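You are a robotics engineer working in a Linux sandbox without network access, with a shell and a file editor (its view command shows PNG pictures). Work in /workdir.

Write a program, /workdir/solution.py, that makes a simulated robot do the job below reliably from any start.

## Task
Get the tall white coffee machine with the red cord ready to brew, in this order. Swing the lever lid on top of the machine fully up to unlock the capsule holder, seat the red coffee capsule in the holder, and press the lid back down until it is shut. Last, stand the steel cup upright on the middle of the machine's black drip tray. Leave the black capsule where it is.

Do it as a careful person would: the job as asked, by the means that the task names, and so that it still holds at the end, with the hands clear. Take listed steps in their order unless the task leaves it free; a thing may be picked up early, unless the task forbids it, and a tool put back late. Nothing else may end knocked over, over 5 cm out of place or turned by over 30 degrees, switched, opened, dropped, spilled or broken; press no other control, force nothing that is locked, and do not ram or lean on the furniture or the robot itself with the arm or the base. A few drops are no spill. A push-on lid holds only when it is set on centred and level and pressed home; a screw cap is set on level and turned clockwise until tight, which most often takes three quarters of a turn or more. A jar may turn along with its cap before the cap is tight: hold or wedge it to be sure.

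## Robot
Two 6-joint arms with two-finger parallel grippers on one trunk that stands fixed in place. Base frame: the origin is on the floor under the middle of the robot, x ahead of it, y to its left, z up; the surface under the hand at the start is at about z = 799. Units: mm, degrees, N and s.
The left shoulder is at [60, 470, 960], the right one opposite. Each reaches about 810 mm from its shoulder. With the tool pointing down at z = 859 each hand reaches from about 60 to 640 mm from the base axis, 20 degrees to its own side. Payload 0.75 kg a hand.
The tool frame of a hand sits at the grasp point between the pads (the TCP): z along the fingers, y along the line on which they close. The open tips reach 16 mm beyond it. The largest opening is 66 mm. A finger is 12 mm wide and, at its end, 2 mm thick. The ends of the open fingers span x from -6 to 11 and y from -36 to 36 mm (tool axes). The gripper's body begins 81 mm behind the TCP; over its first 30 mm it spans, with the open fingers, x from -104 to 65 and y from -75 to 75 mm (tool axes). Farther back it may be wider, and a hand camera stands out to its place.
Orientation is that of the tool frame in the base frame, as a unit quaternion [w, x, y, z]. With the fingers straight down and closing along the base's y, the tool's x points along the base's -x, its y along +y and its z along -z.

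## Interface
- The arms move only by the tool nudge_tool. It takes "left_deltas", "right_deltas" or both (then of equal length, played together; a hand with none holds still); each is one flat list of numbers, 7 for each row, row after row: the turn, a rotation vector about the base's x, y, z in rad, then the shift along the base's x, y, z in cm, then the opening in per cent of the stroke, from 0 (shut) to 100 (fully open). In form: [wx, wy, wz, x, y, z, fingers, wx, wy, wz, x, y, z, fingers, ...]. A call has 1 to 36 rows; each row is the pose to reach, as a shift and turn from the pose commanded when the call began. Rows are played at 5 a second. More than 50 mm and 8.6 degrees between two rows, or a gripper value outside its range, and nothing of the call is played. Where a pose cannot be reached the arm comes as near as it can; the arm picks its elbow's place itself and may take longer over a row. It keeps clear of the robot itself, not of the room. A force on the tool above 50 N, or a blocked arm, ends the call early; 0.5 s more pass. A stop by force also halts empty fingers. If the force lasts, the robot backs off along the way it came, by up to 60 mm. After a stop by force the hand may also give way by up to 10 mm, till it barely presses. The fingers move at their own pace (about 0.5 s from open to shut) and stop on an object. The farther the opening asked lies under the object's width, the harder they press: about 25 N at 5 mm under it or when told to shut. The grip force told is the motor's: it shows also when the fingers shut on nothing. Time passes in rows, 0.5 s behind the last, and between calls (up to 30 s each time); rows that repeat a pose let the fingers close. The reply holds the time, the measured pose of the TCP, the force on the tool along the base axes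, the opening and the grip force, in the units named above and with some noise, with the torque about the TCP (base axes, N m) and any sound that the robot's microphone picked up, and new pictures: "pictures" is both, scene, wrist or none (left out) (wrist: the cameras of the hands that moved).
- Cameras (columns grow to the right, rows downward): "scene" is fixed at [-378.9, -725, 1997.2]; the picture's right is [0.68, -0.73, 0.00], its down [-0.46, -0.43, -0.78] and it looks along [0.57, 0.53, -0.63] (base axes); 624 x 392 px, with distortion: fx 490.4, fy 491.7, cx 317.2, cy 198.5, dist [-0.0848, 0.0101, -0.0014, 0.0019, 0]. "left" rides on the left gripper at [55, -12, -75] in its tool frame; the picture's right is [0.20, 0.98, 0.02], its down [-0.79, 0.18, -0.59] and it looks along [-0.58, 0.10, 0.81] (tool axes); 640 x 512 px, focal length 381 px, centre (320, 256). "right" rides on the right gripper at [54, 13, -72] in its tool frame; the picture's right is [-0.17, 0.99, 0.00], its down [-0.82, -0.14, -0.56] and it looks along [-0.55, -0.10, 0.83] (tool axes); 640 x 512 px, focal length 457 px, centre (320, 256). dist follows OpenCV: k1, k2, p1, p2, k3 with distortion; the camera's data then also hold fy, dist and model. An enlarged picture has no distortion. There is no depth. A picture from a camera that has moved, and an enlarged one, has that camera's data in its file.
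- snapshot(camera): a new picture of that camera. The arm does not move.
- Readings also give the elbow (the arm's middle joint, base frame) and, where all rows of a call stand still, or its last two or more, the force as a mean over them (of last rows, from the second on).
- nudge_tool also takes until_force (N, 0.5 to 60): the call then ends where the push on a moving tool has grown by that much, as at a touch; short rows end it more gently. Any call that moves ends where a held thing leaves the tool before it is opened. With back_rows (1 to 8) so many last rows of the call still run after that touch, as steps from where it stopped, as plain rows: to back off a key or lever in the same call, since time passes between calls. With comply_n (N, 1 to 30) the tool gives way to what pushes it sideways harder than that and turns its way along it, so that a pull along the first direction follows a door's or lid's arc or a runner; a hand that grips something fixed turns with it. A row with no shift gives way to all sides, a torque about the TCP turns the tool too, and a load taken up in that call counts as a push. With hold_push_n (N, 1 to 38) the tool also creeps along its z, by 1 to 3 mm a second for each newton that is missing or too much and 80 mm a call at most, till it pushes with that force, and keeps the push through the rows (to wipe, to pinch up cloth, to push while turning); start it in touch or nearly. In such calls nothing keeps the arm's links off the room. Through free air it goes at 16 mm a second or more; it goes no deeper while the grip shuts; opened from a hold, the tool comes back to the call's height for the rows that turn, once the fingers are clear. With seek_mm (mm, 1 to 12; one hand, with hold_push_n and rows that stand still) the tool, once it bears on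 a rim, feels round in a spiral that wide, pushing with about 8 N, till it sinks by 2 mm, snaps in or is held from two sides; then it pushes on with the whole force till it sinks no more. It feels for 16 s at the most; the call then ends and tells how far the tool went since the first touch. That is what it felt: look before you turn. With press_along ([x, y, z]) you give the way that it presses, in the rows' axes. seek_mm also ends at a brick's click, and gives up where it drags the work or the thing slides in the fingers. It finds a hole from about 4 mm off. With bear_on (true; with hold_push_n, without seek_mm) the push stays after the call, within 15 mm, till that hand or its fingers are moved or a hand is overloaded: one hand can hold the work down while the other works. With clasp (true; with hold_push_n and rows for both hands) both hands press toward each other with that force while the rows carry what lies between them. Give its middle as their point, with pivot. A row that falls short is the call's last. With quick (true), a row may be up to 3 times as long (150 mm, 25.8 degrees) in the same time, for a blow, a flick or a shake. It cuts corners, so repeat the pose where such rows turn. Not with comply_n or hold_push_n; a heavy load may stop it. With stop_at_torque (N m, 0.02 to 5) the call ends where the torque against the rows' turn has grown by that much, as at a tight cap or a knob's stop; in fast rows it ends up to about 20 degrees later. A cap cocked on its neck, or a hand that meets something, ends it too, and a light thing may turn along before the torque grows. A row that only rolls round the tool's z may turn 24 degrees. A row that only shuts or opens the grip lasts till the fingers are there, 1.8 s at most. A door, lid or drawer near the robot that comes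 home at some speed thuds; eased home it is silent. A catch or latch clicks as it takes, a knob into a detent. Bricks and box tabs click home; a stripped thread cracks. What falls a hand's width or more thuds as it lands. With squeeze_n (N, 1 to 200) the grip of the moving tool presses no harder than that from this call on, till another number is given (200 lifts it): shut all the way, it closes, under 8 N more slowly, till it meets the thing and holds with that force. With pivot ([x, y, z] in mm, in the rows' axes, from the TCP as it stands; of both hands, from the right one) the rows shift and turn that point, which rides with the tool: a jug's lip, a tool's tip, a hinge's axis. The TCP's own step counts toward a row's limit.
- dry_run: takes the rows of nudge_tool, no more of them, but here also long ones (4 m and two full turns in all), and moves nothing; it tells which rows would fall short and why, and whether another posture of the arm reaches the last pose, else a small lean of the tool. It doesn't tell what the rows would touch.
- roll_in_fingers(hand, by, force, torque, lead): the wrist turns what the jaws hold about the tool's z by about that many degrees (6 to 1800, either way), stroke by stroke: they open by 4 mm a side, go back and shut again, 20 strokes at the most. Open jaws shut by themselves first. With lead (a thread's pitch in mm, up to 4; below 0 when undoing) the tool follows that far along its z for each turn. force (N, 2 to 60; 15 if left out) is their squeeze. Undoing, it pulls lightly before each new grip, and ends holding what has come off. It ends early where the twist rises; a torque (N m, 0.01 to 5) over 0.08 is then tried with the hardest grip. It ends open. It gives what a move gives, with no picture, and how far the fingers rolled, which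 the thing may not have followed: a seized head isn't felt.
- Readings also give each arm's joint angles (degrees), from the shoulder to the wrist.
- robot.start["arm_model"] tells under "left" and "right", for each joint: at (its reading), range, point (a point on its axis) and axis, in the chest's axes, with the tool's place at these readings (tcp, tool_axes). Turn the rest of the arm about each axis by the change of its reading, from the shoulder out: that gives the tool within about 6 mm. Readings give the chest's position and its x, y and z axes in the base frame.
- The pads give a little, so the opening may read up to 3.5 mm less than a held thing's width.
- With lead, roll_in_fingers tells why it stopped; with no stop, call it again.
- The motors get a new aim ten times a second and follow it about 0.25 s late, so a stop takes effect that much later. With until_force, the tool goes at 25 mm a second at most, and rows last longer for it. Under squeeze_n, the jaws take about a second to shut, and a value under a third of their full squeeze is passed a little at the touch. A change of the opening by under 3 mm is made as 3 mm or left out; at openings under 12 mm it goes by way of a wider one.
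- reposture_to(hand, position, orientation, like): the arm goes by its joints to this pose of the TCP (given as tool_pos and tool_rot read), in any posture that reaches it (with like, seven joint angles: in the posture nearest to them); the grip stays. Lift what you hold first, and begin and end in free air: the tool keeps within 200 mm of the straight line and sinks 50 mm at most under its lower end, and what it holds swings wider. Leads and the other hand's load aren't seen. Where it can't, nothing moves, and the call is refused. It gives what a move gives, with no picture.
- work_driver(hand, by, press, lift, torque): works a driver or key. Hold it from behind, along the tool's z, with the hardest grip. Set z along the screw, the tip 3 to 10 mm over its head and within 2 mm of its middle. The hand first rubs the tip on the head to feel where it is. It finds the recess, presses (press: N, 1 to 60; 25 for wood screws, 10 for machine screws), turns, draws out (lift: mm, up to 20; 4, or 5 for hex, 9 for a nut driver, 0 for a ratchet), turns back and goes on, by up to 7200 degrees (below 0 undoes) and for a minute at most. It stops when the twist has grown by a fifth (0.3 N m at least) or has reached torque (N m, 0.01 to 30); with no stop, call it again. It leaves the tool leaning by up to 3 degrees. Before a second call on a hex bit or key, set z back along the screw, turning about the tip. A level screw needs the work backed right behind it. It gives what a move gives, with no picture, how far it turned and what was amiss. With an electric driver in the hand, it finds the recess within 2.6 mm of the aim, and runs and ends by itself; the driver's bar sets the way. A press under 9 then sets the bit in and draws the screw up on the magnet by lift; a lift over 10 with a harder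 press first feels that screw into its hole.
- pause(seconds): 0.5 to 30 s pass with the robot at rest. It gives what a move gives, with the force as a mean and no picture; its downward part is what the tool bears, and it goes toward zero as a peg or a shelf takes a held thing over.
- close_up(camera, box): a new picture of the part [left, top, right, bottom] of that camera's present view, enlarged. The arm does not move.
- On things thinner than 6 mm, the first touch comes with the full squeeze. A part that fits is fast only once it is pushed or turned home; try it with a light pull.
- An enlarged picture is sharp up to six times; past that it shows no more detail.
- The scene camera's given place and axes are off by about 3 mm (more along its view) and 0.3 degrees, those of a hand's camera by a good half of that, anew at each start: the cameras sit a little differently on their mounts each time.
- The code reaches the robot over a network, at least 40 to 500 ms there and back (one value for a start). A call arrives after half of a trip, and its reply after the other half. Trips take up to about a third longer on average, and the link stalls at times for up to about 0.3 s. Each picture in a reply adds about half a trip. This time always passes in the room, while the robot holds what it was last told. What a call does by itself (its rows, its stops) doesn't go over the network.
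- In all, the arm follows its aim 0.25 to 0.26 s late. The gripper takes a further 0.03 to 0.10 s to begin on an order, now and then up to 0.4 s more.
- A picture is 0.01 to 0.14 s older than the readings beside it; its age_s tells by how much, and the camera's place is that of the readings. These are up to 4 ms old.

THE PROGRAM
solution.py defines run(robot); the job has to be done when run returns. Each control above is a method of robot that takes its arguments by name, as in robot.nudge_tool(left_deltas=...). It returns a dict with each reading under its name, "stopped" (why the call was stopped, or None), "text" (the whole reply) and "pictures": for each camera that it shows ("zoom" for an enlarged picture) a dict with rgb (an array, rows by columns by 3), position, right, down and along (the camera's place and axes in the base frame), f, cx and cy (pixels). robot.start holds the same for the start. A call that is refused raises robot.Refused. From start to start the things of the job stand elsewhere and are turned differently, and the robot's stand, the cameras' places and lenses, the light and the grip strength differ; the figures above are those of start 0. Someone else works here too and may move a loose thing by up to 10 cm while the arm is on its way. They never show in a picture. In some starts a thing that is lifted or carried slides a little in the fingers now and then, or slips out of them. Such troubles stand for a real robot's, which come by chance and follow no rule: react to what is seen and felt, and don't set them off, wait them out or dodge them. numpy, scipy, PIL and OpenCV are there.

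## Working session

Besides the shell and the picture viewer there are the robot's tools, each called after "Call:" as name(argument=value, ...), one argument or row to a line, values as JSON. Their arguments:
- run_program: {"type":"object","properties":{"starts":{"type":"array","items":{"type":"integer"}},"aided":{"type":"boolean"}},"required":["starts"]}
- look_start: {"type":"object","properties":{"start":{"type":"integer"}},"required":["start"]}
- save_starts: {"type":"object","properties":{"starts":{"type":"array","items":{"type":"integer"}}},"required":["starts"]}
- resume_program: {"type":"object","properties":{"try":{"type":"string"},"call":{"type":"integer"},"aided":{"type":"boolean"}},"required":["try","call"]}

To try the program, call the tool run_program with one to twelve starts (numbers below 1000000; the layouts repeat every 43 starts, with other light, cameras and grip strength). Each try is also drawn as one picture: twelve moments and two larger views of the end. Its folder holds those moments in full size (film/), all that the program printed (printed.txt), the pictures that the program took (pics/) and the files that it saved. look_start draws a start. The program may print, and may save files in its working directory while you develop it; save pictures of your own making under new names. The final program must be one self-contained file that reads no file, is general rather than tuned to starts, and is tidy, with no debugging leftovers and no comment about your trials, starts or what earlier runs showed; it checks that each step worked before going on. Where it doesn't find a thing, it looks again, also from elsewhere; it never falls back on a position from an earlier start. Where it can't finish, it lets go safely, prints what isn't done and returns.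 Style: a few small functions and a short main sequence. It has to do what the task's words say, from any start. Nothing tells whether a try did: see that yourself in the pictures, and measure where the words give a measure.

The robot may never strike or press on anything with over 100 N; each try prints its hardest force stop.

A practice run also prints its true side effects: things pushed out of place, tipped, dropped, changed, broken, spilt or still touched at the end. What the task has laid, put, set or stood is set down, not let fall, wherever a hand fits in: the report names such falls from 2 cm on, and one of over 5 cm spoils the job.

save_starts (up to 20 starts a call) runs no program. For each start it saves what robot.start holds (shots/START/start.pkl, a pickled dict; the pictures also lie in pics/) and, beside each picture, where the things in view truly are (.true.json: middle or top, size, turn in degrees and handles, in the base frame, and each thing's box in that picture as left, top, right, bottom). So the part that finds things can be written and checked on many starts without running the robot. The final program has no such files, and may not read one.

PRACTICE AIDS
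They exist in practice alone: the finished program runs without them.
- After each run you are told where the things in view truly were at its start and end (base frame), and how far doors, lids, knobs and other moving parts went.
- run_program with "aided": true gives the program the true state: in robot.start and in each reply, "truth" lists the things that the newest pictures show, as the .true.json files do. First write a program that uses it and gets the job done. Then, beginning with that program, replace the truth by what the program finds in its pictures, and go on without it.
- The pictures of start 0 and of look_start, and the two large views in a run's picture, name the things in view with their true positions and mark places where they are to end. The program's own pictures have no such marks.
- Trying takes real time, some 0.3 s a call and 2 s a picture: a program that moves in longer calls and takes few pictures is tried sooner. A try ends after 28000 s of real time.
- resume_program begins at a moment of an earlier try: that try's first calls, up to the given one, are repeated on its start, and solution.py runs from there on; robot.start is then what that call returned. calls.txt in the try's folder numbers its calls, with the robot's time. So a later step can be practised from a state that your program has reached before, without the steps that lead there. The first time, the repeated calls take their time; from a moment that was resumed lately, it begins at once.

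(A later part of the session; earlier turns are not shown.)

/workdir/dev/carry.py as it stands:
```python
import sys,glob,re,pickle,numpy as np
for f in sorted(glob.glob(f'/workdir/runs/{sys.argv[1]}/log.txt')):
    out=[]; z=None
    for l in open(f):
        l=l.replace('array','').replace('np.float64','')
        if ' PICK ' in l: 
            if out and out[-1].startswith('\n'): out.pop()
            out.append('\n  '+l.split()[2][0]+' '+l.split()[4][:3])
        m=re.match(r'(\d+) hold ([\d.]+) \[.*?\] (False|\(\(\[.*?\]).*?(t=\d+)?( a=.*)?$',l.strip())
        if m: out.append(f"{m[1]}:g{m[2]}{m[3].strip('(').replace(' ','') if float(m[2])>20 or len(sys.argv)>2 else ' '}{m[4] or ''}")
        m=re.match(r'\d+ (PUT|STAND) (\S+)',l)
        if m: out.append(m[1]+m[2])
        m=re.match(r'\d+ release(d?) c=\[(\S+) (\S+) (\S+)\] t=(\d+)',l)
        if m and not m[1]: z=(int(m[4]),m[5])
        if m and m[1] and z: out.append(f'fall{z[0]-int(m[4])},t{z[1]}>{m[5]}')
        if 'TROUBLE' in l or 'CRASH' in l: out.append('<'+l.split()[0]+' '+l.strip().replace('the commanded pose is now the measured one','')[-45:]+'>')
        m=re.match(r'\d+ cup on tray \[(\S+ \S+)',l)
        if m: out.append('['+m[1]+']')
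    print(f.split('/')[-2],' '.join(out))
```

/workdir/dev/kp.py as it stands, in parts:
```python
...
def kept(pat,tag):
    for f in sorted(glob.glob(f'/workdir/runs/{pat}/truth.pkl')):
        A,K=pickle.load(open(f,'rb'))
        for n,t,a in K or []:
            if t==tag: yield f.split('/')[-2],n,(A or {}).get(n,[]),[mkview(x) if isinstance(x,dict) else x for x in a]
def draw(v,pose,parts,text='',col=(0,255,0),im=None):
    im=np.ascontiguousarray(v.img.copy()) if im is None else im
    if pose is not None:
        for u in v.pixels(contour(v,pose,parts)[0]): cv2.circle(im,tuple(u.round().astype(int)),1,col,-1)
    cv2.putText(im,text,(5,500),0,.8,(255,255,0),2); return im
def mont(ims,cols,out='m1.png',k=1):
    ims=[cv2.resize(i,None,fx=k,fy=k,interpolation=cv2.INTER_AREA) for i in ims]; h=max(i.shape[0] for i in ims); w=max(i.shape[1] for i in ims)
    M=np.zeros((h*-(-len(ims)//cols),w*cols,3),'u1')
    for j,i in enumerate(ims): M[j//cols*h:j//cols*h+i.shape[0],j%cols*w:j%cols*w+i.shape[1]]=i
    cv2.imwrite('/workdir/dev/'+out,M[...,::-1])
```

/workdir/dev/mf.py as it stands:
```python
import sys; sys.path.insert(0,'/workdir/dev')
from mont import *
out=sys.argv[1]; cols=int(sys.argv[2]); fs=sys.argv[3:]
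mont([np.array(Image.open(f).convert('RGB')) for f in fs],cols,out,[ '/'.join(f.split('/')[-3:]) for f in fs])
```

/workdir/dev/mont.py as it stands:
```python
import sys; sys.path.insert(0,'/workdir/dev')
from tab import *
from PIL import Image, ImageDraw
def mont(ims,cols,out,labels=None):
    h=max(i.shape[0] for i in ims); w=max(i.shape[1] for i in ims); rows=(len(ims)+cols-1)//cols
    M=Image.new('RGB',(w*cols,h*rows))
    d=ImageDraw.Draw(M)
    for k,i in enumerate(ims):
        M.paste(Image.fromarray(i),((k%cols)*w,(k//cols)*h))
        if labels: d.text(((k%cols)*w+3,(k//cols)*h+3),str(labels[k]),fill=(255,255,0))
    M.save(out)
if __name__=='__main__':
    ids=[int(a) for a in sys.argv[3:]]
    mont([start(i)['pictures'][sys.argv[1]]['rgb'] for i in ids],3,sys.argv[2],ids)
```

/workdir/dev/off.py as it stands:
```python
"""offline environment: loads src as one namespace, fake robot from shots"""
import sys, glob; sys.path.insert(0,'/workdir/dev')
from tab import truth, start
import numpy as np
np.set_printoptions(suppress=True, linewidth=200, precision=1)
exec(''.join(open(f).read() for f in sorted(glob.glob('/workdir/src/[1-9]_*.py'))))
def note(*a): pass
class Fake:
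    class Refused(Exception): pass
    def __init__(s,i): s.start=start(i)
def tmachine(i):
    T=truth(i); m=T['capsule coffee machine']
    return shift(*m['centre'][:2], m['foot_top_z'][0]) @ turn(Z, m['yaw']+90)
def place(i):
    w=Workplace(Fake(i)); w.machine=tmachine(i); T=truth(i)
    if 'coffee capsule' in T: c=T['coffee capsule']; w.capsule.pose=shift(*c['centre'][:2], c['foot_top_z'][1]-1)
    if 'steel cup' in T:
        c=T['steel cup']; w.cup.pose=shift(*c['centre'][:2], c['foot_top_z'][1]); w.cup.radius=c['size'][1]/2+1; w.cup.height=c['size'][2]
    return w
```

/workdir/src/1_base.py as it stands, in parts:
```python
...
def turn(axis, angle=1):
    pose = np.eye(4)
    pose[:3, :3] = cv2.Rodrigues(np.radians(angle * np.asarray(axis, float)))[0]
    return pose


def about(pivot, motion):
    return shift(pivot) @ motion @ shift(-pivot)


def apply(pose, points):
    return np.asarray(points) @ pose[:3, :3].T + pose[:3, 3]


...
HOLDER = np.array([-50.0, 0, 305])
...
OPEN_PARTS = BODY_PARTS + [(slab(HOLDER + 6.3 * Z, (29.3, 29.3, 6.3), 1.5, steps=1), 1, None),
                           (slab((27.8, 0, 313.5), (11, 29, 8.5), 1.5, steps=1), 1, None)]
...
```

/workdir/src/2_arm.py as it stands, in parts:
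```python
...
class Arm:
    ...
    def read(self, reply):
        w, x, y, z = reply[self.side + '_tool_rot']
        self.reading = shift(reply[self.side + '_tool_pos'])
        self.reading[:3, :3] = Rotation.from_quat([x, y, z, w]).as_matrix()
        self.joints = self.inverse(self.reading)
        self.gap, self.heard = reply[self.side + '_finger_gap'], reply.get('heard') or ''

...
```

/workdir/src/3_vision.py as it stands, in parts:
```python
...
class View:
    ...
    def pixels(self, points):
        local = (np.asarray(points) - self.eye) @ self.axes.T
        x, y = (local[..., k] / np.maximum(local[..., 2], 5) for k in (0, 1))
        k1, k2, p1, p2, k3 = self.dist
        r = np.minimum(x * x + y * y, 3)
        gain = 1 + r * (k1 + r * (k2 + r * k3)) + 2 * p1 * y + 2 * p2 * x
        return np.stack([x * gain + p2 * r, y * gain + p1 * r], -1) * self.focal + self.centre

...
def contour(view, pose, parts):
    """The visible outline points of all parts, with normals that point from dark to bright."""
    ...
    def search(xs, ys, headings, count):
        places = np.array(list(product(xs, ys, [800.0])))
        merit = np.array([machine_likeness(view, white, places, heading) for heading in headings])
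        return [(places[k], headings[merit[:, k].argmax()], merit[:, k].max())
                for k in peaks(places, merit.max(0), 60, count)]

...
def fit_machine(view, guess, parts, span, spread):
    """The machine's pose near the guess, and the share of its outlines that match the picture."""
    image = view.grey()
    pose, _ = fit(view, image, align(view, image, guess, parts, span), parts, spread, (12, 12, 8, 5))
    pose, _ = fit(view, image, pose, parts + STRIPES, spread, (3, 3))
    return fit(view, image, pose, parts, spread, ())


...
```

Call:
run_program(
  starts=[136,137,138,140,141,145,147,151,153,154,155,156],
  aided=true,
)

```text
start 136: the program ran to its end; ended at 348 s after 188 calls; force stops 0; side effects: none; picture: runs/027_start136/film.png
truly, at the start (base frame, mm): capsule lid middle [591.0, -368.0, 1147.0], turned to -0.0 degrees (shut 0.0, open 100.0); coffee capsule middle [526.0, 248.0, 817.0], turned 110.0 degrees; steel cup middle [445.0, 374.0, 843.0], turned -72.0 degrees; coffee machine drip tray top [560.0, -371.0, 870.0], turned -87.0 degrees; long coffee key middle [520.0, -391.0, 1046.0], slid to -0.0 (shut 0.0, open 2.0); capsule coffee machine middle [636.0, -367.0, 966.0], turned -87.0 degrees; long spoon middle [425.0, 749.0, 806.0], turned 175.0 degrees
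truly, at the end (base frame, mm): capsule lid middle [591.0, -368.0, 1147.0], turned to -0.0 degrees (shut 0.0, open 100.0); steel cup middle [561.0, -369.0, 910.0], turned -102.0 degrees; coffee machine drip tray top [559.0, -370.0, 870.0], turned -87.0 degrees; capsule coffee machine middle [636.0, -367.0, 966.0], turned -87.0 degrees
truly, parts that move: capsule lid turns from 0 (shut) to 100 (open) degrees: -0 at the start, -0 to 100 on the way, -0 at the end; long coffee key slides from 0 (shut) to 2 (open) mm: -0 at the start, -0 to -0 on the way, -0 at the end; espresso key slides from 0 (shut) to 2 (open) mm: -0 at the start, -0 to -0 on the way, -0 at the end; humidifier mist dial turns from 0 (shut) to 120 (open) degrees: 0 at the start, 0 to 0 on the way, 0 at the end; long counter near door turns from 0 (shut) to 100 (open) degrees: 0 at the start, 0 to 0 on the way, 0 at the end; long counter far door turns from 0 (shut) to 100 (open) degrees: 0 at the start, 0 to 0 on the way, 0 at the end; toaster lever slides from 0 (shut) to 76 (open) mm: -0 at the start, -0 to -0 on the way, -0 at the end
The machine is ready to brew.

start 137: the program ran to its end; ended at 307 s after 188 calls; force stops 0; side effects: none; picture: runs/027_start137/film.png
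truly, at the start (base frame, mm): capsule lid middle [576.0, -304.0, 1145.0], turned to -0.0 degrees (shut 0.0, open 100.0); coffee capsule middle [329.0, 201.0, 815.0], turned 118.0 degrees; steel cup middle [474.0, 257.0, 839.0], turned 19.0 degrees; coffee machine drip tray top [545.0, -309.0, 868.0], turned -82.0 degrees; long coffee key middle [507.0, -333.0, 1044.0], slid to -0.0 (shut 0.0, open 2.0); espresso key middle [502.0, -297.0, 1044.0], slid to -0.0 (shut 0.0, open 2.0); capsule coffee machine middle [621.0, -298.0, 964.0], turned -82.0 degrees; television power key middle [642.0, -695.0, 1066.0], slid to -0.0 (shut 0.0, open 2.0); humidifier mist dial middle [594.0, 478.0, 843.0], turned to 0.0 degrees (shut 0.0, open 120.0); humidifier tank middle [677.0, 534.0, 956.0], turned -90.0 degrees; long spoon middle [307.0, 793.0, 804.0], turned -180.0 degrees
truly, at the end (base frame, mm): capsule lid middle [576.0, -303.0, 1145.0], turned to -0.0 degrees (shut 0.0, open 100.0); steel cup middle [545.0, -306.0, 906.0], turned -18.0 degrees; long coffee key middle [507.0, -332.0, 1044.0], slid to -0.0 (shut 0.0, open 2.0); long spoon middle [307.0, 793.0, 804.0], turned -180.0 degrees; espresso key middle [502.0, -296.0, 1044.0], slid to -0.0 (shut 0.0, open 2.0); toaster browning dial middle [433.0, 793.0, 839.0], turned to 100.0 degrees (shut 0.0, open 250.0); humidifier mist dial middle [594.0, 478.0, 843.0], turned to 0.0 degrees (shut 0.0, open 120.0)
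truly, parts that move: capsule lid turns from 0 (shut) to 100 (open) degrees: -0 at the start, -0 to 100 on the way, -0 at the end; long coffee key slides from 0 (shut) to 2 (open) mm: -0 at the start, -0 to -0 on the way, -0 at the end; espresso key slides from 0 (shut) to 2 (open) mm: -0 at the start, -0 to -0 on the way, -0 at the end; television power key slides from 0 (shut) to 2 (open) mm: -0 at the start, -0 to -0 on the way, -0 at the end; humidifier mist dial turns from 0 (shut) to 120 (open) degrees: 0 at the start, 0 to 0 on the way, 0 at the end; toaster browning dial turns from 0 (shut) to 250 (open) degrees: 100 at the start, 100 to 100 on the way, 100 at the end; long counter near door turns from 0 (shut) to 100 (open) degrees: 0 at the start, 0 to 0 on the way, 0 at the end; long counter far door turns from 0 (shut) to 100 (open) degrees: 0 at the start, 0 to 0 on the way, 0 at the end
The machine is ready to brew.

start 138: the program ran to its end; ended at 318 s after 187 calls; force stops 0; side effects: none; picture: runs/027_start138/film.png
truly, at the start (base frame, mm): capsule lid middle [556.0, -266.0, 1135.0], turned to -0.0 degrees (shut 0.0, open 100.0); coffee capsule middle [394.0, 204.0, 805.0], turned 25.0 degrees; capsule holder top [552.0, -268.0, 1096.0], turned -81.0 degrees; steel cup middle [332.0, 369.0, 828.0], turned 170.0 degrees; coffee machine drip tray top [525.0, -272.0, 858.0], turned -81.0 degrees; television power key middle [631.0, -656.0, 1056.0], slid to -0.0 (shut 0.0, open 2.0); humidifier mist dial middle [556.0, 516.0, 833.0], turned to 0.0 degrees (shut 0.0, open 120.0); humidifier tank middle [638.0, 573.0, 946.0], turned -89.0 degrees; capsule coffee machine middle [601.0, -260.0, 954.0], turned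 -81.0 degrees
truly, at the end (base frame, mm): capsule lid middle [556.0, -266.0, 1135.0], turned to -0.0 degrees (shut 0.0, open 100.0); coffee capsule middle [550.0, -269.0, 1110.0], turned 3.0 degrees; capsule holder top [552.0, -268.0, 1096.0], turned -81.0 degrees; steel cup middle [523.0, -271.0, 895.0], turned 159.0 degrees; coffee machine drip tray top [525.0, -272.0, 858.0], turned -81.0 degrees
truly, parts that move: capsule lid turns from 0 (shut) to 100 (open) degrees: -0 at the start, -0 to 100 on the way, -0 at the end; television power key slides from 0 (shut) to 2 (open) mm: -0 at the start, -0 to -0 on the way, -0 at the end; humidifier mist dial turns from 0 (shut) to 120 (open) degrees: 0 at the start, 0 to 0 on the way, 0 at the end; toaster browning dial turns from 0 (shut) to 250 (open) degrees: 100 at the start, 100 to 100 on the way, 100 at the end; espresso key slides from 0 (shut) to 2 (open) mm: -0 at the start, -0 to -0 on the way, -0 at the end; long coffee key slides from 0 (shut) to 2 (open) mm: -0 at the start, -0 to -0 on the way, -0 at the end
The machine is ready to brew.

start 140: the program ran to its end; ended at 331 s after 184 calls; force stops 0; side effects: none; picture: runs/027_start140/film.png
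truly, at the start (base frame, mm): capsule lid middle [560.0, -331.0, 1146.0], turned to -0.0 degrees (shut 0.0, open 100.0); coffee capsule middle [391.0, 191.0, 815.0], turned -129.0 degrees; capsule holder top [555.0, -331.0, 1106.0], turned -86.0 degrees; steel cup middle [505.0, 246.0, 843.0], turned 145.0 degrees; coffee machine drip tray top [528.0, -333.0, 868.0], turned -86.0 degrees; capsule coffee machine middle [605.0, -328.0, 964.0], turned -86.0 degrees; long spoon middle [367.0, 783.0, 804.0], turned 176.0 degrees
truly, at the end (base frame, mm): capsule lid middle [560.0, -331.0, 1146.0], turned to -0.0 degrees (shut 0.0, open 100.0); capsule holder top [555.0, -332.0, 1106.0], turned -86.0 degrees; steel cup middle [527.0, -332.0, 910.0], turned 120.0 degrees; coffee machine drip tray top [528.0, -334.0, 868.0], turned -86.0 degrees; capsule coffee machine middle [605.0, -328.0, 964.0], turned -86.0 degrees
truly, parts that move: capsule lid turns from 0 (shut) to 100 (open) degrees: -0 at the start, -0 to 100 on the way, -0 at the end; espresso key slides from 0 (shut) to 2 (open) mm: -0 at the start, -0 to -0 on the way, -0 at the end; long coffee key slides from 0 (shut) to 2 (open) mm: -0 at the start, -0 to -0 on the way, -0 at the end; humidifier mist dial turns from 0 (shut) to 120 (open) degrees: 0 at the start, 0 to 0 on the way, 0 at the end
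The machine is ready to brew.

start 141: the program ran to its end; ended at 291 s after 173 calls; force stops 0; side effects: none; picture: runs/027_start141/film.png
truly, at the start (base frame, mm): capsule lid middle [624.0, -355.0, 1136.0], turned to -0.0 degrees (shut 0.0, open 100.0); coffee capsule middle [427.0, 225.0, 806.0], turned -39.0 degrees; capsule holder top [619.0, -356.0, 1097.0], turned -84.0 degrees; steel cup middle [557.0, 364.0, 834.0], turned -60.0 degrees; coffee machine drip tray top [593.0, -359.0, 859.0], turned -84.0 degrees; long coffee key middle [554.0, -381.0, 1035.0], slid to -0.0 (shut 0.0, open 2.0); espresso key middle [550.0, -345.0, 1035.0], slid to -0.0 (shut 0.0, open 2.0); capsule coffee machine middle [669.0, -350.0, 955.0], turned -84.0 degrees; long spoon middle [389.0, 750.0, 795.0], turned 178.0 degrees
truly, at the end (base frame, mm): capsule lid middle [621.0, -345.0, 1136.0], turned to -0.0 degrees (shut 0.0, open 100.0); steel cup middle [595.0, -334.0, 901.0], turned -91.0 degrees; coffee machine drip tray top [589.0, -347.0, 859.0], turned -87.0 degrees; long spoon middle [389.0, 750.0, 795.0], turned 178.0 degrees; long coffee key middle [550.0, -367.0, 1035.0], slid to -0.0 (shut 0.0, open 2.0); espresso key middle [548.0, -331.0, 1035.0], slid to -0.0 (shut 0.0, open 2.0)
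truly, parts that move: capsule lid turns from 0 (shut) to 100 (open) degrees: -0 at the start, -0 to 100 on the way, -0 at the end; long coffee key slides from 0 (shut) to 2 (open) mm: -0 at the start, -0 to -0 on the way, -0 at the end; espresso key slides from 0 (shut) to 2 (open) mm: -0 at the start, -0 to -0 on the way, -0 at the end; humidifier mist dial turns from 0 (shut) to 120 (open) degrees: 0 at the start, 0 to 0 on the way, 0 at the end; long counter near door turns from 0 (shut) to 100 (open) degrees: 0 at the start, 0 to 0 on the way, 0 at the end; long counter far door turns from 0 (shut) to 100 (open) degrees: 0 at the start, 0 to 0 on the way, 0 at the end; toaster browning dial turns from 0 (shut) to 250 (open) degrees: 100 at the start, 100 to 100 on the way, 100 at the end; toaster lever slides from 0 (shut) to 76 (open) mm: -0 at the start, -0 to -0 on the way, -0 at the end
The machine is ready to brew.

start 145: the program ran to its end; ended at 304 s after 185 calls; force stops 0; side effects: none; picture: runs/027_start145/film.png
truly, at the start (base frame, mm): capsule lid middle [552.0, -319.0, 1145.0], turned to -0.0 degrees (shut 0.0, open 100.0); coffee capsule middle [384.0, 146.0, 814.0], turned -116.0 degrees; steel cup middle [355.0, 382.0, 843.0], turned -2.0 degrees; coffee machine drip tray top [521.0, -321.0, 868.0], turned -86.0 degrees; long coffee key middle [482.0, -342.0, 1044.0], slid to -0.0 (shut 0.0, open 2.0); espresso key middle [479.0, -306.0, 1044.0], slid to -0.0 (shut 0.0, open 2.0); capsule coffee machine middle [598.0, -316.0, 963.0], turned -86.0 degrees
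truly, at the end (base frame, mm): capsule lid middle [552.0, -319.0, 1145.0], turned to -0.0 degrees (shut 0.0, open 100.0); coffee capsule middle [550.0, -322.0, 1119.0], turned -178.0 degrees; steel cup middle [520.0, -320.0, 910.0], turned -29.0 degrees; coffee machine drip tray top [521.0, -321.0, 868.0], turned -86.0 degrees; long coffee key middle [482.0, -342.0, 1044.0], slid to -0.0 (shut 0.0, open 2.0); espresso key middle [479.0, -306.0, 1044.0], slid to -0.0 (shut 0.0, open 2.0); long spoon middle [369.0, 796.0, 803.0], turned 176.0 degrees; capsule coffee machine middle [598.0, -316.0, 963.0], turned -86.0 degrees
truly, parts that move: capsule lid turns from 0 (shut) to 100 (open) degrees: -0 at the start, -0 to 100 on the way, -0 at the end; long coffee key slides from 0 (shut) to 2 (open) mm: -0 at the start, -0 to -0 on the way, -0 at the end; espresso key slides from 0 (shut) to 2 (open) mm: -0 at the start, -0 to -0 on the way, -0 at the end; humidifier mist dial turns from 0 (shut) to 120 (open) degrees: 0 at the start, 0 to 0 on the way, 0 at the end; long counter near door turns from 0 (shut) to 100 (open) degrees: 0 at the start, 0 to 0 on the way, 0 at the end; long counter far door turns from 0 (shut) to 100 (open) degrees: 0 at the start, 0 to 0 on the way, 0 at the end; toaster browning dial turns from 0 (shut) to 250 (open) degrees: 100 at the start, 100 to 100 on the way, 100 at the end
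The machine is ready to brew.

start 147: the program ran to its end; ended at 322 s after 188 calls; force stops 0; side effects: none; picture: runs/027_start147/film.png
truly, at the start (base frame, mm): capsule lid middle [594.0, -287.0, 1144.0], turned to -0.0 degrees (shut 0.0, open 100.0); coffee capsule middle [481.0, 186.0, 814.0], turned 175.0 degrees; steel cup middle [447.0, 300.0, 838.0], turned 25.0 degrees; coffee machine drip tray top [563.0, -290.0, 867.0], turned -85.0 degrees; television power key middle [637.0, -681.0, 1065.0], slid to -0.0 (shut 0.0, open 2.0); capsule coffee machine middle [639.0, -283.0, 962.0], turned -85.0 degrees
truly, at the end (base frame, mm): capsule lid middle [594.0, -285.0, 1144.0], turned to -0.0 degrees (shut 0.0, open 100.0); coffee capsule middle [589.0, -287.0, 1119.0], turned 109.0 degrees; steel cup middle [562.0, -284.0, 905.0], turned -1.0 degrees; coffee machine drip tray top [562.0, -288.0, 867.0], turned -86.0 degrees
truly, parts that move: capsule lid turns from 0 (shut) to 100 (open) degrees: -0 at the start, -0 to 100 on the way, -0 at the end; television power key slides from 0 (shut) to 2 (open) mm: -0 at the start, -0 to -0 on the way, -0 at the end; espresso key slides from 0 (shut) to 2 (open) mm: -0 at the start, -0 to -0 on the way, -0 at the end; long coffee key slides from 0 (shut) to 2 (open) mm: -0 at the start, -0 to -0 on the way, -0 at the end; humidifier mist dial turns from 0 (shut) to 120 (open) degrees: 0 at the start, 0 to 0 on the way, 0 at the end
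The machine is ready to brew.

start 151: the program ran to its end; ended at 239 s after 135 calls; force stops 0; side effects: none; picture: runs/027_start151/film.png
truly, at the start (base frame, mm): capsule lid middle [456.0, -807.0, 1143.0], turned to -0.0 degrees (shut 0.0, open 100.0); coffee capsule middle [690.0, -340.0, 812.0], turned -88.0 degrees; capsule holder top [452.0, -805.0, 1104.0], turned -121.0 degrees; steel cup middle [665.0, -201.0, 838.0], turned 58.0 degrees; coffee machine drip tray top [428.0, -791.0, 866.0], turned -121.0 degrees; long coffee key middle [384.0, -786.0, 1042.0], slid to -0.0 (shut 0.0, open 2.0); espresso key middle [403.0, -755.0, 1042.0], slid to -0.0 (shut 0.0, open 2.0); capsule coffee machine middle [494.0, -831.0, 961.0], turned -121.0 degrees
truly, at the end (base frame, mm): capsule lid middle [455.0, -807.0, 1143.0], turned to -0.0 degrees (shut 0.0, open 100.0); coffee capsule middle [450.0, -805.0, 1117.0], turned -129.0 degrees; capsule holder top [451.0, -805.0, 1104.0], turned -121.0 degrees; steel cup middle [428.0, -790.0, 905.0], turned -30.0 degrees; coffee machine drip tray top [428.0, -791.0, 866.0], turned -121.0 degrees
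truly, parts that move: capsule lid turns from 0 (shut) to 100 (open) degrees: -0 at the start, -0 to 100 on the way, -0 at the end; long coffee key slides from 0 (shut) to 2 (open) mm: -0 at the start, -0 to -0 on the way, -0 at the end; espresso key slides from 0 (shut) to 2 (open) mm: -0 at the start, -0 to -0 on the way, -0 at the end; humidifier mist dial turns from 0 (shut) to 120 (open) degrees: 0 at the start, 0 to 0 on the way, 0 at the end; long counter near door turns from 0 (shut) to 100 (open) degrees: 0 at the start, 0 to 0 on the way, 0 at the end
The machine is ready to brew.

start 153: the program ran to its end; ended at 372 s after 218 calls; force stops 0; side effects: none; picture: runs/027_start153/film.png
truly, at the start (base frame, mm): capsule lid middle [578.0, -254.0, 1143.0], turned to -0.0 degrees (shut 0.0, open 100.0); coffee capsule middle [363.0, 259.0, 813.0], turned -149.0 degrees; steel cup middle [325.0, 481.0, 840.0], turned 143.0 degrees; coffee machine drip tray top [547.0, -260.0, 866.0], turned -79.0 degrees; long coffee key middle [511.0, -286.0, 1042.0], slid to -0.0 (shut 0.0, open 2.0); espresso key middle [504.0, -251.0, 1042.0], slid to -0.0 (shut 0.0, open 2.0); television power key middle [664.0, -641.0, 1064.0], slid to -0.0 (shut 0.0, open 2.0); humidifier mist dial middle [555.0, 528.0, 841.0], turned to 0.0 degrees (shut 0.0, open 120.0); humidifier tank middle [636.0, 588.0, 954.0], turned -87.0 degrees; capsule coffee machine middle [622.0, -246.0, 961.0], turned -79.0 degrees
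truly, at the end (base frame, mm): capsule lid middle [578.0, -253.0, 1143.0], turned to -0.0 degrees (shut 0.0, open 100.0); steel cup middle [546.0, -260.0, 907.0], turned 155.0 degrees; coffee machine drip tray top [547.0, -260.0, 866.0], turned -79.0 degrees; long coffee key middle [510.0, -285.0, 1042.0], slid to -0.0 (shut 0.0, open 2.0); espresso key middle [503.0, -250.0, 1042.0], slid to -0.0 (shut 0.0, open 2.0); humidifier mist dial middle [555.0, 528.0, 841.0], turned to 0.0 degrees (shut 0.0, open 120.0)
truly, parts that move: capsule lid turns from 0 (shut) to 100 (open) degrees: -0 at the start, -0 to 100 on the way, -0 at the end; long coffee key slides from 0 (shut) to 2 (open) mm: -0 at the start, -0 to -0 on the way, -0 at the end; espresso key slides from 0 (shut) to 2 (open) mm: -0 at the start, -0 to -0 on the way, -0 at the end; television power key slides from 0 (shut) to 2 (open) mm: -0 at the start, -0 to -0 on the way, -0 at the end; humidifier mist dial turns from 0 (shut) to 120 (open) degrees: 0 at the start, 0 to 0 on the way, 0 at the end; toaster browning dial turns from 0 (shut) to 250 (open) degrees: 100 at the start, 100 to 100 on the way, 100 at the end; long counter near door turns from 0 (shut) to 100 (open) degrees: 0 at the start, 0 to 0 on the way, 0 at the end; long counter far door turns from 0 (shut) to 100 (open) degrees: 0 at the start, 0 to 0 on the way, 0 at the end
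Trying to stand the cup on the tray: the right arm was stopped: stopped in row 8 (right hand): the held thing left the tool; the commanded pose is now the measured one
The machine is ready to brew.

start 154: the program ran to its end; ended at 246 s after 132 calls; force stops 0; side effects: none; picture: runs/027_start154/film.png
truly, at the start (base frame, mm): capsule lid middle [405.0, -846.0, 1134.0], turned to -0.0 degrees (shut 0.0, open 100.0); coffee capsule middle [557.0, -394.0, 804.0], turned -174.0 degrees; capsule holder top [401.0, -844.0, 1095.0], turned -120.0 degrees; steel cup middle [628.0, -170.0, 831.0], turned 161.0 degrees; coffee machine drip tray top [377.0, -831.0, 857.0], turned -120.0 degrees; long coffee key middle [333.0, -826.0, 1033.0], slid to -0.0 (shut 0.0, open 2.0); espresso key middle [351.0, -795.0, 1033.0], slid to -0.0 (shut 0.0, open 2.0); capsule coffee machine middle [444.0, -869.0, 953.0], turned -120.0 degrees
truly, at the end (base frame, mm): capsule lid middle [404.0, -846.0, 1134.0], turned to -0.0 degrees (shut 0.0, open 100.0); coffee capsule middle [396.0, -847.0, 1109.0], turned 120.0 degrees; steel cup middle [376.0, -831.0, 898.0], turned 73.0 degrees; coffee machine drip tray top [377.0, -831.0, 857.0], turned -120.0 degrees
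truly, parts that move: capsule lid turns from 0 (shut) to 100 (open) degrees: -0 at the start, -0 to 100 on the way, -0 at the end; long coffee key slides from 0 (shut) to 2 (open) mm: -0 at the start, -0 to -0 on the way, -0 at the end; espresso key slides from 0 (shut) to 2 (open) mm: -0 at the start, -0 to -0 on the way, -0 at the end; humidifier mist dial turns from 0 (shut) to 120 (open) degrees: 0 at the start, 0 to 0 on the way, 0 at the end; long counter near door turns from 0 (shut) to 100 (open) degrees: 0 at the start, 0 to 0 on the way, 0 at the end; long counter far door turns from 0 (shut) to 100 (open) degrees: 0 at the start, 0 to 0 on the way, 0 at the end; toaster browning dial turns from 0 (shut) to 250 (open) degrees: 100 at the start, 100 to 100 on the way, 100 at the end
The machine is ready to brew.

start 155: the program ran to its end; ended at 313 s after 185 calls; force stops 0; side effects: none; picture: runs/027_start155/film.png
truly, at the start (base frame, mm): capsule lid middle [585.0, -287.0, 1146.0], turned to -0.0 degrees (shut 0.0, open 100.0); coffee capsule middle [324.0, 237.0, 816.0], turned -62.0 degrees; steel cup middle [284.0, 389.0, 845.0], turned 112.0 degrees; coffee machine drip tray top [554.0, -294.0, 869.0], turned -77.0 degrees; long coffee key middle [519.0, -321.0, 1045.0], slid to -0.0 (shut 0.0, open 2.0); espresso key middle [511.0, -286.0, 1045.0], slid to -0.0 (shut 0.0, open 2.0); humidifier tank middle [613.0, 557.0, 957.0], turned -85.0 degrees; humidifier mist dial middle [534.0, 494.0, 844.0], turned to 0.0 degrees (shut 0.0, open 120.0); capsule coffee machine middle [629.0, -277.0, 965.0], turned -77.0 degrees; humidifier middle [615.0, 527.0, 927.0], turned -85.0 degrees; long spoon middle [221.0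, 783.0, 805.0], turned -175.0 degrees
truly, at the end (base frame, mm): capsule lid middle [585.0, -287.0, 1146.0], turned to -0.0 degrees (shut 0.0, open 100.0); steel cup middle [553.0, -293.0, 912.0], turned 86.0 degrees; coffee machine drip tray top [554.0, -295.0, 869.0], turned -77.0 degrees; long spoon middle [221.0, 783.0, 805.0], turned -175.0 degrees; long coffee key middle [519.0, -321.0, 1045.0], slid to -0.0 (shut 0.0, open 2.0); espresso key middle [511.0, -286.0, 1045.0], slid to -0.0 (shut 0.0, open 2.0); humidifier mist dial middle [534.0, 494.0, 844.0], turned to 0.0 degrees (shut 0.0, open 120.0); humidifier tank middle [613.0, 557.0, 957.0], turned -85.0 degrees
truly, parts that move: capsule lid turns from 0 (shut) to 100 (open) degrees: -0 at the start, -0 to 100 on the way, -0 at the end; long coffee key slides from 0 (shut) to 2 (open) mm: -0 at the start, -0 to -0 on the way, -0 at the end; espresso key slides from 0 (shut) to 2 (open) mm: -0 at the start, -0 to -0 on the way, -0 at the end; humidifier mist dial turns from 0 (shut) to 120 (open) degrees: 0 at the start, 0 to 0 on the way, 0 at the end; toaster browning dial turns from 0 (shut) to 250 (open) degrees: 100 at the start, 100 to 100 on the way, 100 at the end; long counter near door turns from 0 (shut) to 100 (open) degrees: 0 at the start, 0 to 0 on the way, 0 at the end; long counter far door turns from 0 (shut) to 100 (open) degrees: 0 at the start, 0 to 0 on the way, 0 at the end; toaster lever slides from 0 (shut) to 76 (open) mm: -0 at the start, -0 to -0 on the way, -0 at the end
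The machine is ready to brew.

start 156: the program ran to its end; ended at 338 s after 185 calls; force stops 0; side effects: none; picture: runs/027_start156/film.png
truly, at the start (base frame, mm): capsule lid middle [568.0, -253.0, 1148.0], turned to -0.0 degrees (shut 0.0, open 100.0); coffee capsule middle [374.0, 189.0, 817.0], turned 75.0 degrees; steel cup middle [389.0, 427.0, 841.0], turned -169.0 degrees; coffee machine drip tray top [537.0, -260.0, 871.0], turned -79.0 degrees; humidifier mist dial middle [548.0, 529.0, 846.0], turned to 0.0 degrees (shut 0.0, open 120.0); humidifier tank middle [629.0, 588.0, 959.0], turned -87.0 degrees; capsule coffee machine middle [613.0, -245.0, 966.0], turned -79.0 degrees
truly, at the end (base frame, mm): capsule lid middle [568.0, -252.0, 1148.0], turned to -0.0 degrees (shut 0.0, open 100.0); coffee capsule middle [562.0, -253.0, 1122.0], turned 19.0 degrees; steel cup middle [538.0, -255.0, 908.0], turned 117.0 degrees; coffee machine drip tray top [537.0, -259.0, 871.0], turned -79.0 degrees; humidifier mist dial middle [548.0, 529.0, 846.0], turned to 0.0 degrees (shut 0.0, open 120.0)
truly, parts that move: capsule lid turns from 0 (shut) to 100 (open) degrees: -0 at the start, -0 to 100 on the way, -0 at the end; humidifier mist dial turns from 0 (shut) to 120 (open) degrees: 0 at the start, 0 to 0 on the way, 0 at the end; espresso key slides from 0 (shut) to 2 (open) mm: -0 at the start, -0 to -0 on the way, -0 at the end; long coffee key slides from 0 (shut) to 2 (open) mm: -0 at the start, -0 to -0 on the way, -0 at the end; long counter far door turns from 0 (shut) to 100 (open) degrees: 0 at the start, 0 to 0 on the way, 0 at the end
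The machine is ready to brew.
```

```bash
cd /workdir && python3 dev/carry.py '027*' | grep -e start -e 'r cup' -e '<' | cut -c1-200;  python3 dev/carry.py '027*' | grep 'r cap' | sed 's/.*fall/fall/' | tr '\n' ' '; ./lg 141 'PICK right steel' -m | sed -n '/VIA/,$p' | grep -v travel | cut -c1-170 | head -24; ./lg 141 | grep 'lid angle'
```

```text
027_start136 
  r cup 148:g6.1 t=2 152:g6.0 t=10 PUT0.63 STAND9 fall4,t11>0 [-33.4 6.3] [-18.2 7.2] [3.2 0.3]
027_start137 
  r cup 149:g8.0 t=0 153:g8.0 t=10 PUT2.3 STAND9 fall4,t11>0 [-39.4 3.8] [-18.5 6.9] [0.9 0.7]
027_start138 
  r cup 146:g6.1 t=7 150:g6.1 t=15 PUT0.34 STAND9 fall6,t16>0 [-28.5 9.5] [-22.5 5.6] [-2.8 0.5]
027_start140 
  r cup 143:g8.2 t=2 147:g7.1 t=13 PUT-1.1 STAND9 fall5,t14>0 [-21.2 4.9] [-14.9 6.7] [-1.4 0.8]
027_start141 
  r cup 145:g8.0 t=4 150:g8.0 t=12 PUT4.8 STAND9 fall6,t15>0 [-8.7 14.8] [8.6 10.9]
027_start145 
  r cup 144:g5.4 t=3 148:g5.4 t=12 PUT1.0 STAND9 fall5,t13>0 [-19.7 6.8] [-8.2 7.9] [-0.5 0.8]
027_start147 
  r cup 151:g4.3 t=10 155:g4.3 t=19 PUT4.1 STAND9 fall7,t19>0 [-17.2 8.7] [-10.1 9.5] [-0.7 3.3]
027_start151 
  r cup 94:g5.4 t=1 98:g4.8 t=14 PUT3.3 STAND9 fall5,t15>0 [-27.7 -11.9] [-17.6 -11.7] [-1.7 0.5]
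027_start153 
  r cup 152:g5.2 t=4 <153  (right hand): the held thing left the tool; > 
  r cup 178:g5.2 t=2 182:g5.2 t=10 PUT-0.96 STAND9 fall5,t11>0 [-28.3 4.4] [-11 3.1] [1.2 -1.2]
027_start154 
  r cup 94:g6.4 t=5 98:g6.2 t=12 PUT5.4 STAND8 fall5,t12>0 [-23.4 -6.8] [-12.5 -6.6] [-0.9 -0.8]
027_start155 
  r cup 146:g6.1 t=5 150:g6.1 t=13 PUT1.2 STAND9 fall5,t13>0 [-21 17.5] [-10.9 12.3] [-0.8 0.9]
027_start156 
  r cup 148:g7.9 t=1 152:g7.6 t=10 PUT3.4 STAND9 fall4,t11>0 [-29.5 10.2] [-19.4 12.8] [1.1 2.3]
fall5,t2>0  fall10,t3>0  fall9,t5>0  fall8,t2>0  fall7,t3>0  fall9,t2>0  fall8,t2>0  fall7,t2>0  fall3,t5>0  fall8,t4>0  fall4,t2>0  fall14,t1>0  145 VIA 12.4 [45.1 17.2 113.1 -71.3 26.4 94.9]
146   mv r 11 [457.5 -200.7 930.6] e [-0.1 -2.7 -1.3] q [45 14 112 -62 29 85] F [12 12 -5] 8.0
147   mv r 2 [456.4 -199.6 901.4] e [-0.2 -1 -0.2] q [45 17 113 -72 26 96] F [0 2 5] 8.0
148   mv r 13 [503.3 -306.9 974.6] e [-0.1 0.3 -0.4] q [37 9 114 -74 41 102] F [0 1 5] 8.0
150 hold 8.0 [6.6 -31.4 -10.6] False c=[507 -321 931] t=12 a=150
151   mv r 9 [561.4 -318.6 968.4] e [-1 0.1 -0.7] q [30 16 104 -72 36 96] F [-13 -6 0] 7.3
152   mv r 2 [562.1 -320.1 956 ] e [-0.3 -1.5 -1 ] q [30 18 105 -76 36 100] F [1 3 5] 7.3
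153   mv r 1 [561.6 -319.2 953.5] e [-0.8 -0.5 -1 ] q [30 18 105 -75 35 99] F [-12 -5 1] 7.3
154   mv r 1 [562.3 -319.2 952.2] e [-0.1 -0.5 0.1] q [30 18 105 -76 35 101] F [-3 -1 5] 7.3
155   mv r 1 [562.4 -319.3 950.2] e [-0 -0.7 0.6] q [30 18 105 -77 35 102] F [1 2 4] 7.3
156   mv r 1 [562.8 -319 949.8] e [0.4 -0.4 2.8] q [30 19 105 -77 35 102] F [0 2 7] 7.3
157   mv r 1 [562.8 -318.9 949.8] e [0 0.1 -0 ] q [30 19 105 -77 35 102] F [4 3 -2] 7.3
157 PUT 4.8 [-1 -1 0.1 0.6 2.8]
157 STAND 9 c=[570 -336 907] t=15 a=157 t=[589 -347 859] a=157
157 release c=[570 -336 907] t=15 a=157
158   fingers 50 50.0
159   mv r 12 [519.4 -310.8 999.1] e [0 -0.5 1.8] q [35 9 110 -71 41 96] F [13 7 -5] 50.0
159 released c=[579 -332 901] t=0 a=159
160   mv r 2 [483.1 -336.3 1011.8] e [-1.1 0.2 -0.5] q [35 0 119 -71 41 96] F [12 8 -2] 65.8
161   mv r 10 [444.7 -354.8 1056.5] e [-0.1 0.9 1.1] q [22 -4 100 -7 64 18] F [4 2 -7] 65.8
163   sight 1.0
163   correct r [1.2 -0.7 -1.1 0.4 0.4 1.1] -> [1.6 1.2 0.3 0.2 -0.8 0.6 2.1 -31.8 15.8]
163 cup on tray [-8.7 14.8 84.3] 0.85 c=[579 -332 901] t=0 a=163 t=[589 -347 859] a=163
164   mv r 13 [434.5 -379.3 943 ] e [-0.3 -0.2 0.4] q [36 0 139 -102 42 134] F [2 1 7] 36.0
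19 lid angle 0.5 0.8335598 c=[624 -355 1136] n=-0 a=19
30 lid angle 99.5 0.33800465 c=[715 -344 1195] n=100 a=30
83 lid angle 99.5 0.33508873 c=[715 -344 1195] n=100 a=83
96 lid angle 3.5 0.55167294 c=[621 -345 1140] n=3.2 a=96
106 lid angle 0.5 0.7224524 c=[621 -345 1136] n=-0 a=106
```

```bash
cd /workdir && ./lg 141 | grep -e correct\ r -e 'scene machine' -e sight | cut -c1-150 | head -32; ./lg 141 'DONE seat' -m | sed -n '/lid angle/,/lid angle/p' | head -14| grep -v travel | cut -c1-150; python3 dev/mf.py dev/m1.png 2 $(ls runs/027_start141/ov_08[3-9]* | tail -2)
```

```text
4 scene machine [671.4 -347.7 793.9] 6.4 0.99
13   sight 1.0
13   correct r [-3.9 -4 5.1 0.2 1 -1.7] -> [-0.6 -0.1 -0.1 0.3 1 1 2.4 4.2 7.4]
16   sight 1.0
16   correct r [-7.6 6 -5 0.7 0.4 -0.1] -> [-0.8 0.5 0.1 0.4 -0.2 1.4 -5.7 5.7 9.6]
19   sight 1.0
19   correct r [1 -2.2 1.6 -0.3 0.4 0.4] -> [-0.7 0.7 0.2 0.3 -0.3 1.3 -4.9 3.3 12.6]
23   correct r [2.5 1.9 -2.8 -0.2 0.9 0.8] -> [-0.6 0.7 0.4 0.3 -0.5 1.5 -2.6 3.4 12.4]
30   sight 0.88
30   correct r [-8.7 -3.8 -0.1 0.7 2.3 2.9] -> [-0.4 1.1 0.1 0.2 0 1.6 -9.7 -3.5 15.6]
59   correct r [0 0 3.4 1 -1.2 0 ] -> [-0.3 0.8 0.3 0.2 -0.1 1.6 -8.9 -3.3 16.4]
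62   correct r [0 0 -0.9 1.1 -0.4 0 ] -> [-0.3 0.9 0.2 0.2 -0.2 1.6 -9.2 -3.5 15.5]
73   sight 1.0
73   correct r [7 5.8 -6.6 0.7 -0.3 0.6] -> [-0.3 0.7 0.5 0.3 -0.5 1.6 -2.4 1.7 9.2]
80   sight 1.0
80   correct r [0.3 -1.6 0.4 -0.3 0.1 -0.1] -> [-0.3 0.7 0.6 0.1 -0.5 1.6 -1.7 1.1 9.7]
83   sight 0.86
83   correct r [-7.8 -4.1 4.8 0.9 2 2.4] -> [-0.1 1.1 0.3 0.4 -0.3 1.6 -9.5 -6.2 15.5]
87   correct r [3.7 3.9 -1.9 0.2 -0.2 -0 ] -> [0 1.3 0.3 0.3 -0.3 1.8 -7.5 -5.5 16.4]
96   sight 1.0
96   correct r [9.2 -10.3 2.8 0 -0.4 3.3] -> [1.2 1.2 0.3 -0.3 -0.7 1.2 -1.3 -22.8 16.3]
106   sight 1.0
106   correct r [-0.2 -0.6 -0 0.5 0.4 1.8] -> [1.4 1.2 0.3 -0.1 -0.7 0.8 0 -27.9 16.9]
136   correct r [-0 0 -3.5 1.9 -0.3 0 ] -> [1.4 1.2 0.3 -0.1 -0.8 0.9 -0 -28.3 16.6]
139   correct r [0 0 -3.8 1.5 -0.8 0 ] -> [1.5 1.2 0.3 -0.1 -0.8 1 -0.1 -28.6 16.2]
163   sight 1.0
163   correct r [1.2 -0.7 -1.1 0.4 0.4 1.1] -> [1.6 1.2 0.3 0.2 -0.8 0.6 2.1 -31.8 15.8]
172   sight 1.0
172   correct r [0.2 0 -0 0.3 0.4 0.6] -> [1.7 1.2 0.3 0.4 -0.8 0.5 3.1 -33.2 16.4]
83 lid angle 99.5 0.33508873 c=[715 -344 1195] n=100 a=83
84   mv r 9 [650.4 -350.2 1284.2] e [-0 0.2 1.2] q [15 12 64 -20 24 17] F [-17 -6 -10] 66.1
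85   mv r 6 [684.5 -347.1 1276.5] e [-0.2 -0.5 -0.3] q [14 20 54 -17 26 14] F [-22 -6 -13] 66.1
87   correct r [3.7 3.9 -1.9 0.2 -0.2 -0 ] -> [0 1.3 0.3 0.3 -0.3 1.8 -7.5 -5.5 16.4]
88   mv r 8 [723.6 -341.5 1270.2] e [-0.1 0.7 0.5] q [13 30 37 -13 32 10] F [-27 -6 -15] 66.1
89   fingers 0 35.3
90   mv r 23 [553.3 -363.8 1165.1] e [-2 -2.9 12 ] q [15 4 76 -7 59 8] F [-6 -2 9] 35.7
91   mv r 1 [552.8 -363.9 1164 ] e [-0.5 0 -1.1] q [15 4 76 -7 59 8] F [-7 -1 -3] 35.3
92   fingers 66.0 65.8
93   mv r 8 [520.2 -370.8 1204.5] e [0.2 -1.3 2 ] q [15 -1 75 -7 65 8] F [3 0 -6] 66.1
94   mv r 8 [414.7 -352.1 1158.5] e [-1.5 0.2 -1 ] q [20 -3 76 -3 94 12] F [9 1 2] 66.1
96   sight 1.0
```

View /workdir/dev/m1.png

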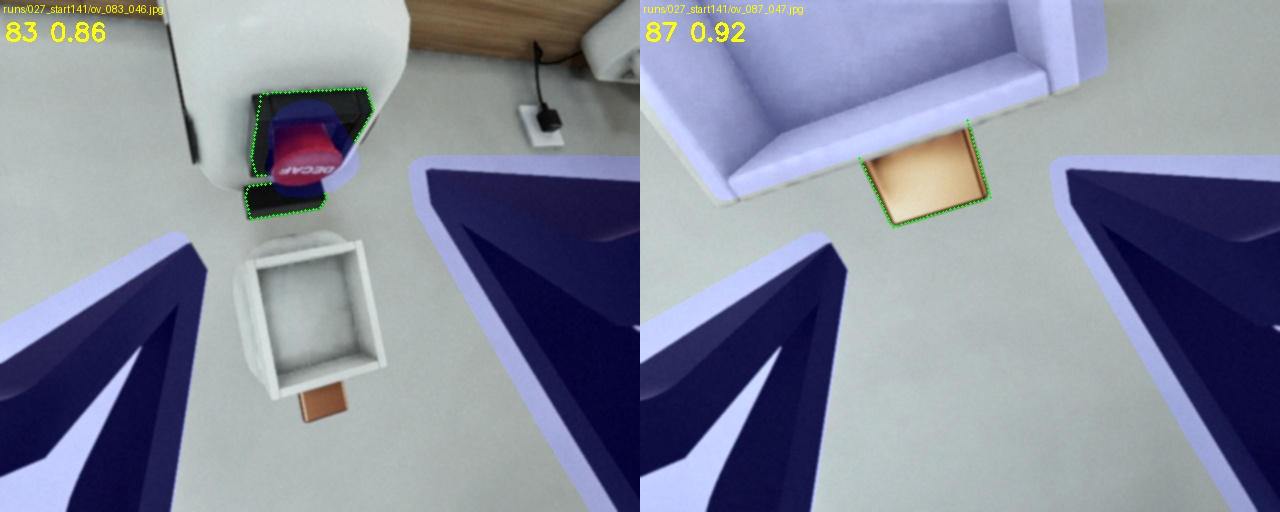

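```bash
cd /workdir && python3 dev/carry.py '027*' | grep 'r cap' | sed 's/.*t=[0-9]* \([0-9]*:g\)/\1/' | tr '\n' ' '; echo; for d in runs/027*; do grep -B2 'lid angle \(9\|10\)' $d/log.txt | grep -e correct -e sight | sed 's/->.*//; s/.*correct r//; s/.*sight//' | tr '\n' ' '; grep -A4 'lid angle \(9\|10\)' $d/log.txt >/dev/null; grep -A1 'fingers 0 3[3-6]' $d/log.txt | grep 'mv r 2[0-9]' | sed 's/.* e /e /; s/q.*F/F/'; done
```

```text
76:g35.2[4.9,1.4,0.6]t=2 fall5,t2>0  73:g34.2[4.6,1.5,-2.3]t=8 fall10,t3>0  74:g35.7[4.8,-0.3,0.9]t=2 fall9,t5>0  76:g35.4[1.6,0.8,0.8]t=2 fall8,t2>0  73:g34.3[3.5,1.6,0.2]t=2 fall7,t3>0  74:g35.4[0.4,1.2,-0.3]t=1 fall9,t2>0  79:g34.9[1.9,1.6,-0.3]t=2 fall8,t2>0  48:g35.8[2.7,0.4,0.6]t=3 fall7,t2>0  72:g35.1[4.9,2.5,-0.7]t=2 fall3,t5>0  50:g35.8[5.1,1.2,0]t=3 fall8,t4>0  74:g35.8[2.8,1.4,2.8]t=2 fall4,t2>0  77:g34.9[-4,3.2,-0.4]t=1 fall14,t1>0  
 0.91  [-5.7 2.2 -0.4 0.7 1 1.7]   0.91  [-5.3 -1.5 4.1 0.6 1.1 1.5]  e [0.7 -2.8 6.3] F [5 -1 9] 35.8
 0.95  [-4.5 -0.4 -0.8 0.4 0.9 1.5]   0.93  [-4.5 -1.4 4.4 0.5 1 1.3]  e [0.2 -2.5 6 ] F [0 -1 8] 35.6
 1.0  [1.3 2.7 -3.8 -0.2 -0.6 0.3]   1.0  [0.2 1.9 2.1 -0 -0.6 0.2]  e [-0.5 0.2 3.5] F [1 3 10] 35.7
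 1.0  [0.6 3 -4.6 -0.2 -0.4 0.3]   1.0  [0.9 1.5 1.6 0.1 -0.5 0.2]  e [1.2 -1.8 5.5] F [5 2 10] 35.7
 0.88  [-8.7 -3.8 -0.1 0.7 2.3 2.9]   0.86  [-7.8 -4.1 4.8 0.9 2 2.4]  e [-2 -2.9 12 ] F [-6 -2 9] 35.7
 0.89  [-5.4 -5.1 0.7 0.8 1.7 1.9]   0.91  [-5.6 -2.1 5.9 0.8 1.5 1.6]  e [0.3 -3.4 5.6] F [3 3 12] 35.7
 0.95  [-2.6 -0.4 -0.9 0.6 1.2 1.9]   0.95  [-2.9 0.9 3.1 0.5 0.8 1.3]  e [0.6 -2 5.9] F [2 1 9] 35.7
 0.92  [-2.7 3.9 -0.5 1 0.4 1 ]   0.93  [-2.9 2.1 3.9 0.8 0.7 1 ]  e [-0.5 -0.6 3.9] F [-1 -2 6] 35.8
 0.96  [3.8 4.4 -3.7 0.6 0.5 0.8]   0.89  [-7 -5.6 7.1 1.3 2.4 2.4]  e [-2.1 -3.3 5.8] F [-4 -2 10] 35.9
 0.89  [-5 3.5 0.9 1.8 1 1.7]   0.89  [-6.8 2.2 6.2 1.4 1.2 1.5]  e [-1.2 -1.9 4.8] F [-1 -6 7] 35.8
 0.96  [-0 4 -4.7 -0.1 -0.3 0.5]   0.96  [1.7 1.9 0.7 0.3 -0.4 0.3]  e [0.7 -2.1 2.3] F [6 2 9] 35.8
 1.0  [3.1 1 -4.6 0 -0.5 0.6]   1.0  [3.7 2 2.2 0.3 -0.8 0.4]  e [-0.2 -4.9 6.3] F [0 1 11] 36.0
```

```bash
cd /workdir && cat > dev/t16.py <<'E'
from kp import *
import re
ims=[]
for run,n,T,(v,m,k) in kept('027*','sight'):
    log=open(f'/workdir/runs/{run}/log.txt').read()
    g=re.search(rf'^{n} lid angle (\S+) (\S+) .*n=(\S+)',log,re.M)
    if not g or k!=6 or n>50: continue
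    r=[fit_machine(v, about(v.eye, turn(v.axes[2], roll)) @ m, OPEN_PARTS, 75, (12, 12, 12, 3, 3, 3)) for roll in (0,-7,7)]
    print(run,[len(contour(v,r[0][0],[p])[0]) for p in OPEN_PARTS],[(round(float(s),2),(apply(p,HOLDER)-apply(m,HOLDER)).round(0).tolist()) for p,s in r])
    u=v.pixels(apply(r[0][0],HOLDER)).astype(int)
    ims.append(np.pad(draw(v,r[0][0],OPEN_PARTS),((150,150),(150,150),(0,0)))[u[1]+30:u[1]+280,u[0]-10:u[0]+260].copy())
mont(ims[:10],5)
E
cd dev; python3 t16.py
```

```text
027_start136 [0, 0, 0, 0, 75, 44] [(0.91, [6.0, -2.0, 0.0]), (0.91, [6.0, -2.0, 0.0]), (0.91, [6.0, -2.0, 0.0])]
027_start137 [0, 0, 0, 0, 73, 41] [(0.95, [5.0, 1.0, 0.0]), (0.95, [5.0, 1.0, 0.0]), (0.95, [5.0, 1.0, 0.0])]
027_start138 [0, 0, 0, 0, 66, 38] [(1.0, [-1.0, -3.0, 4.0]), (1.0, [-1.0, -3.0, 4.0]), (1.0, [-1.0, -3.0, 4.0])]
027_start140 [0, 0, 0, 0, 70, 42] [(1.0, [-1.0, -3.0, 5.0]), (1.0, [-1.0, -3.0, 5.0]), (1.0, [-1.0, -3.0, 5.0])]
027_start141 [0, 0, 0, 0, 59, 38] [(0.88, [9.0, 5.0, -1.0]), (0.88, [9.0, 5.0, -1.0]), (0.88, [9.0, 5.0, -1.0])]
027_start145 [0, 0, 0, 0, 65, 36] [(0.89, [6.0, 6.0, -1.0]), (0.89, [6.0, 6.0, -1.0]), (0.89, [6.0, 6.0, -1.0])]
027_start147 [0, 0, 0, 0, 64, 35] [(0.95, [3.0, 1.0, 0.0]), (0.95, [3.0, 1.0, 0.0]), (0.95, [3.0, 1.0, 0.0])]
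027_start151 [0, 0, 0, 0, 80, 47] [(0.92, [3.0, -4.0, 0.0]), (0.92, [3.0, -4.0, 0.0]), (0.92, [3.0, -4.0, 0.0])]
027_start153 [0, 0, 0, 0, 69, 39] [(0.96, [-4.0, -4.0, 4.0]), (0.86, [5.0, 4.0, -3.0]), (0.86, [5.0, 4.0, -3.0])]
027_start154 [0, 0, 0, 0, 67, 40] [(0.89, [6.0, -3.0, -2.0]), (0.89, [5.0, -3.0, -2.0]), (0.89, [5.0, -3.0, -2.0])]
027_start155 [0, 0, 0, 0, 75, 45] [(0.96, [0.0, -4.0, 5.0]), (0.96, [-0.0, -4.0, 5.0]), (0.96, [-0.0, -4.0, 5.0])]
027_start156 [0, 0, 0, 0, 69, 40] [(1.0, [-3.0, -1.0, 5.0]), (1.0, [-3.0, -1.0, 5.0]), (1.0, [-3.0, -1.0, 5.0])]
```

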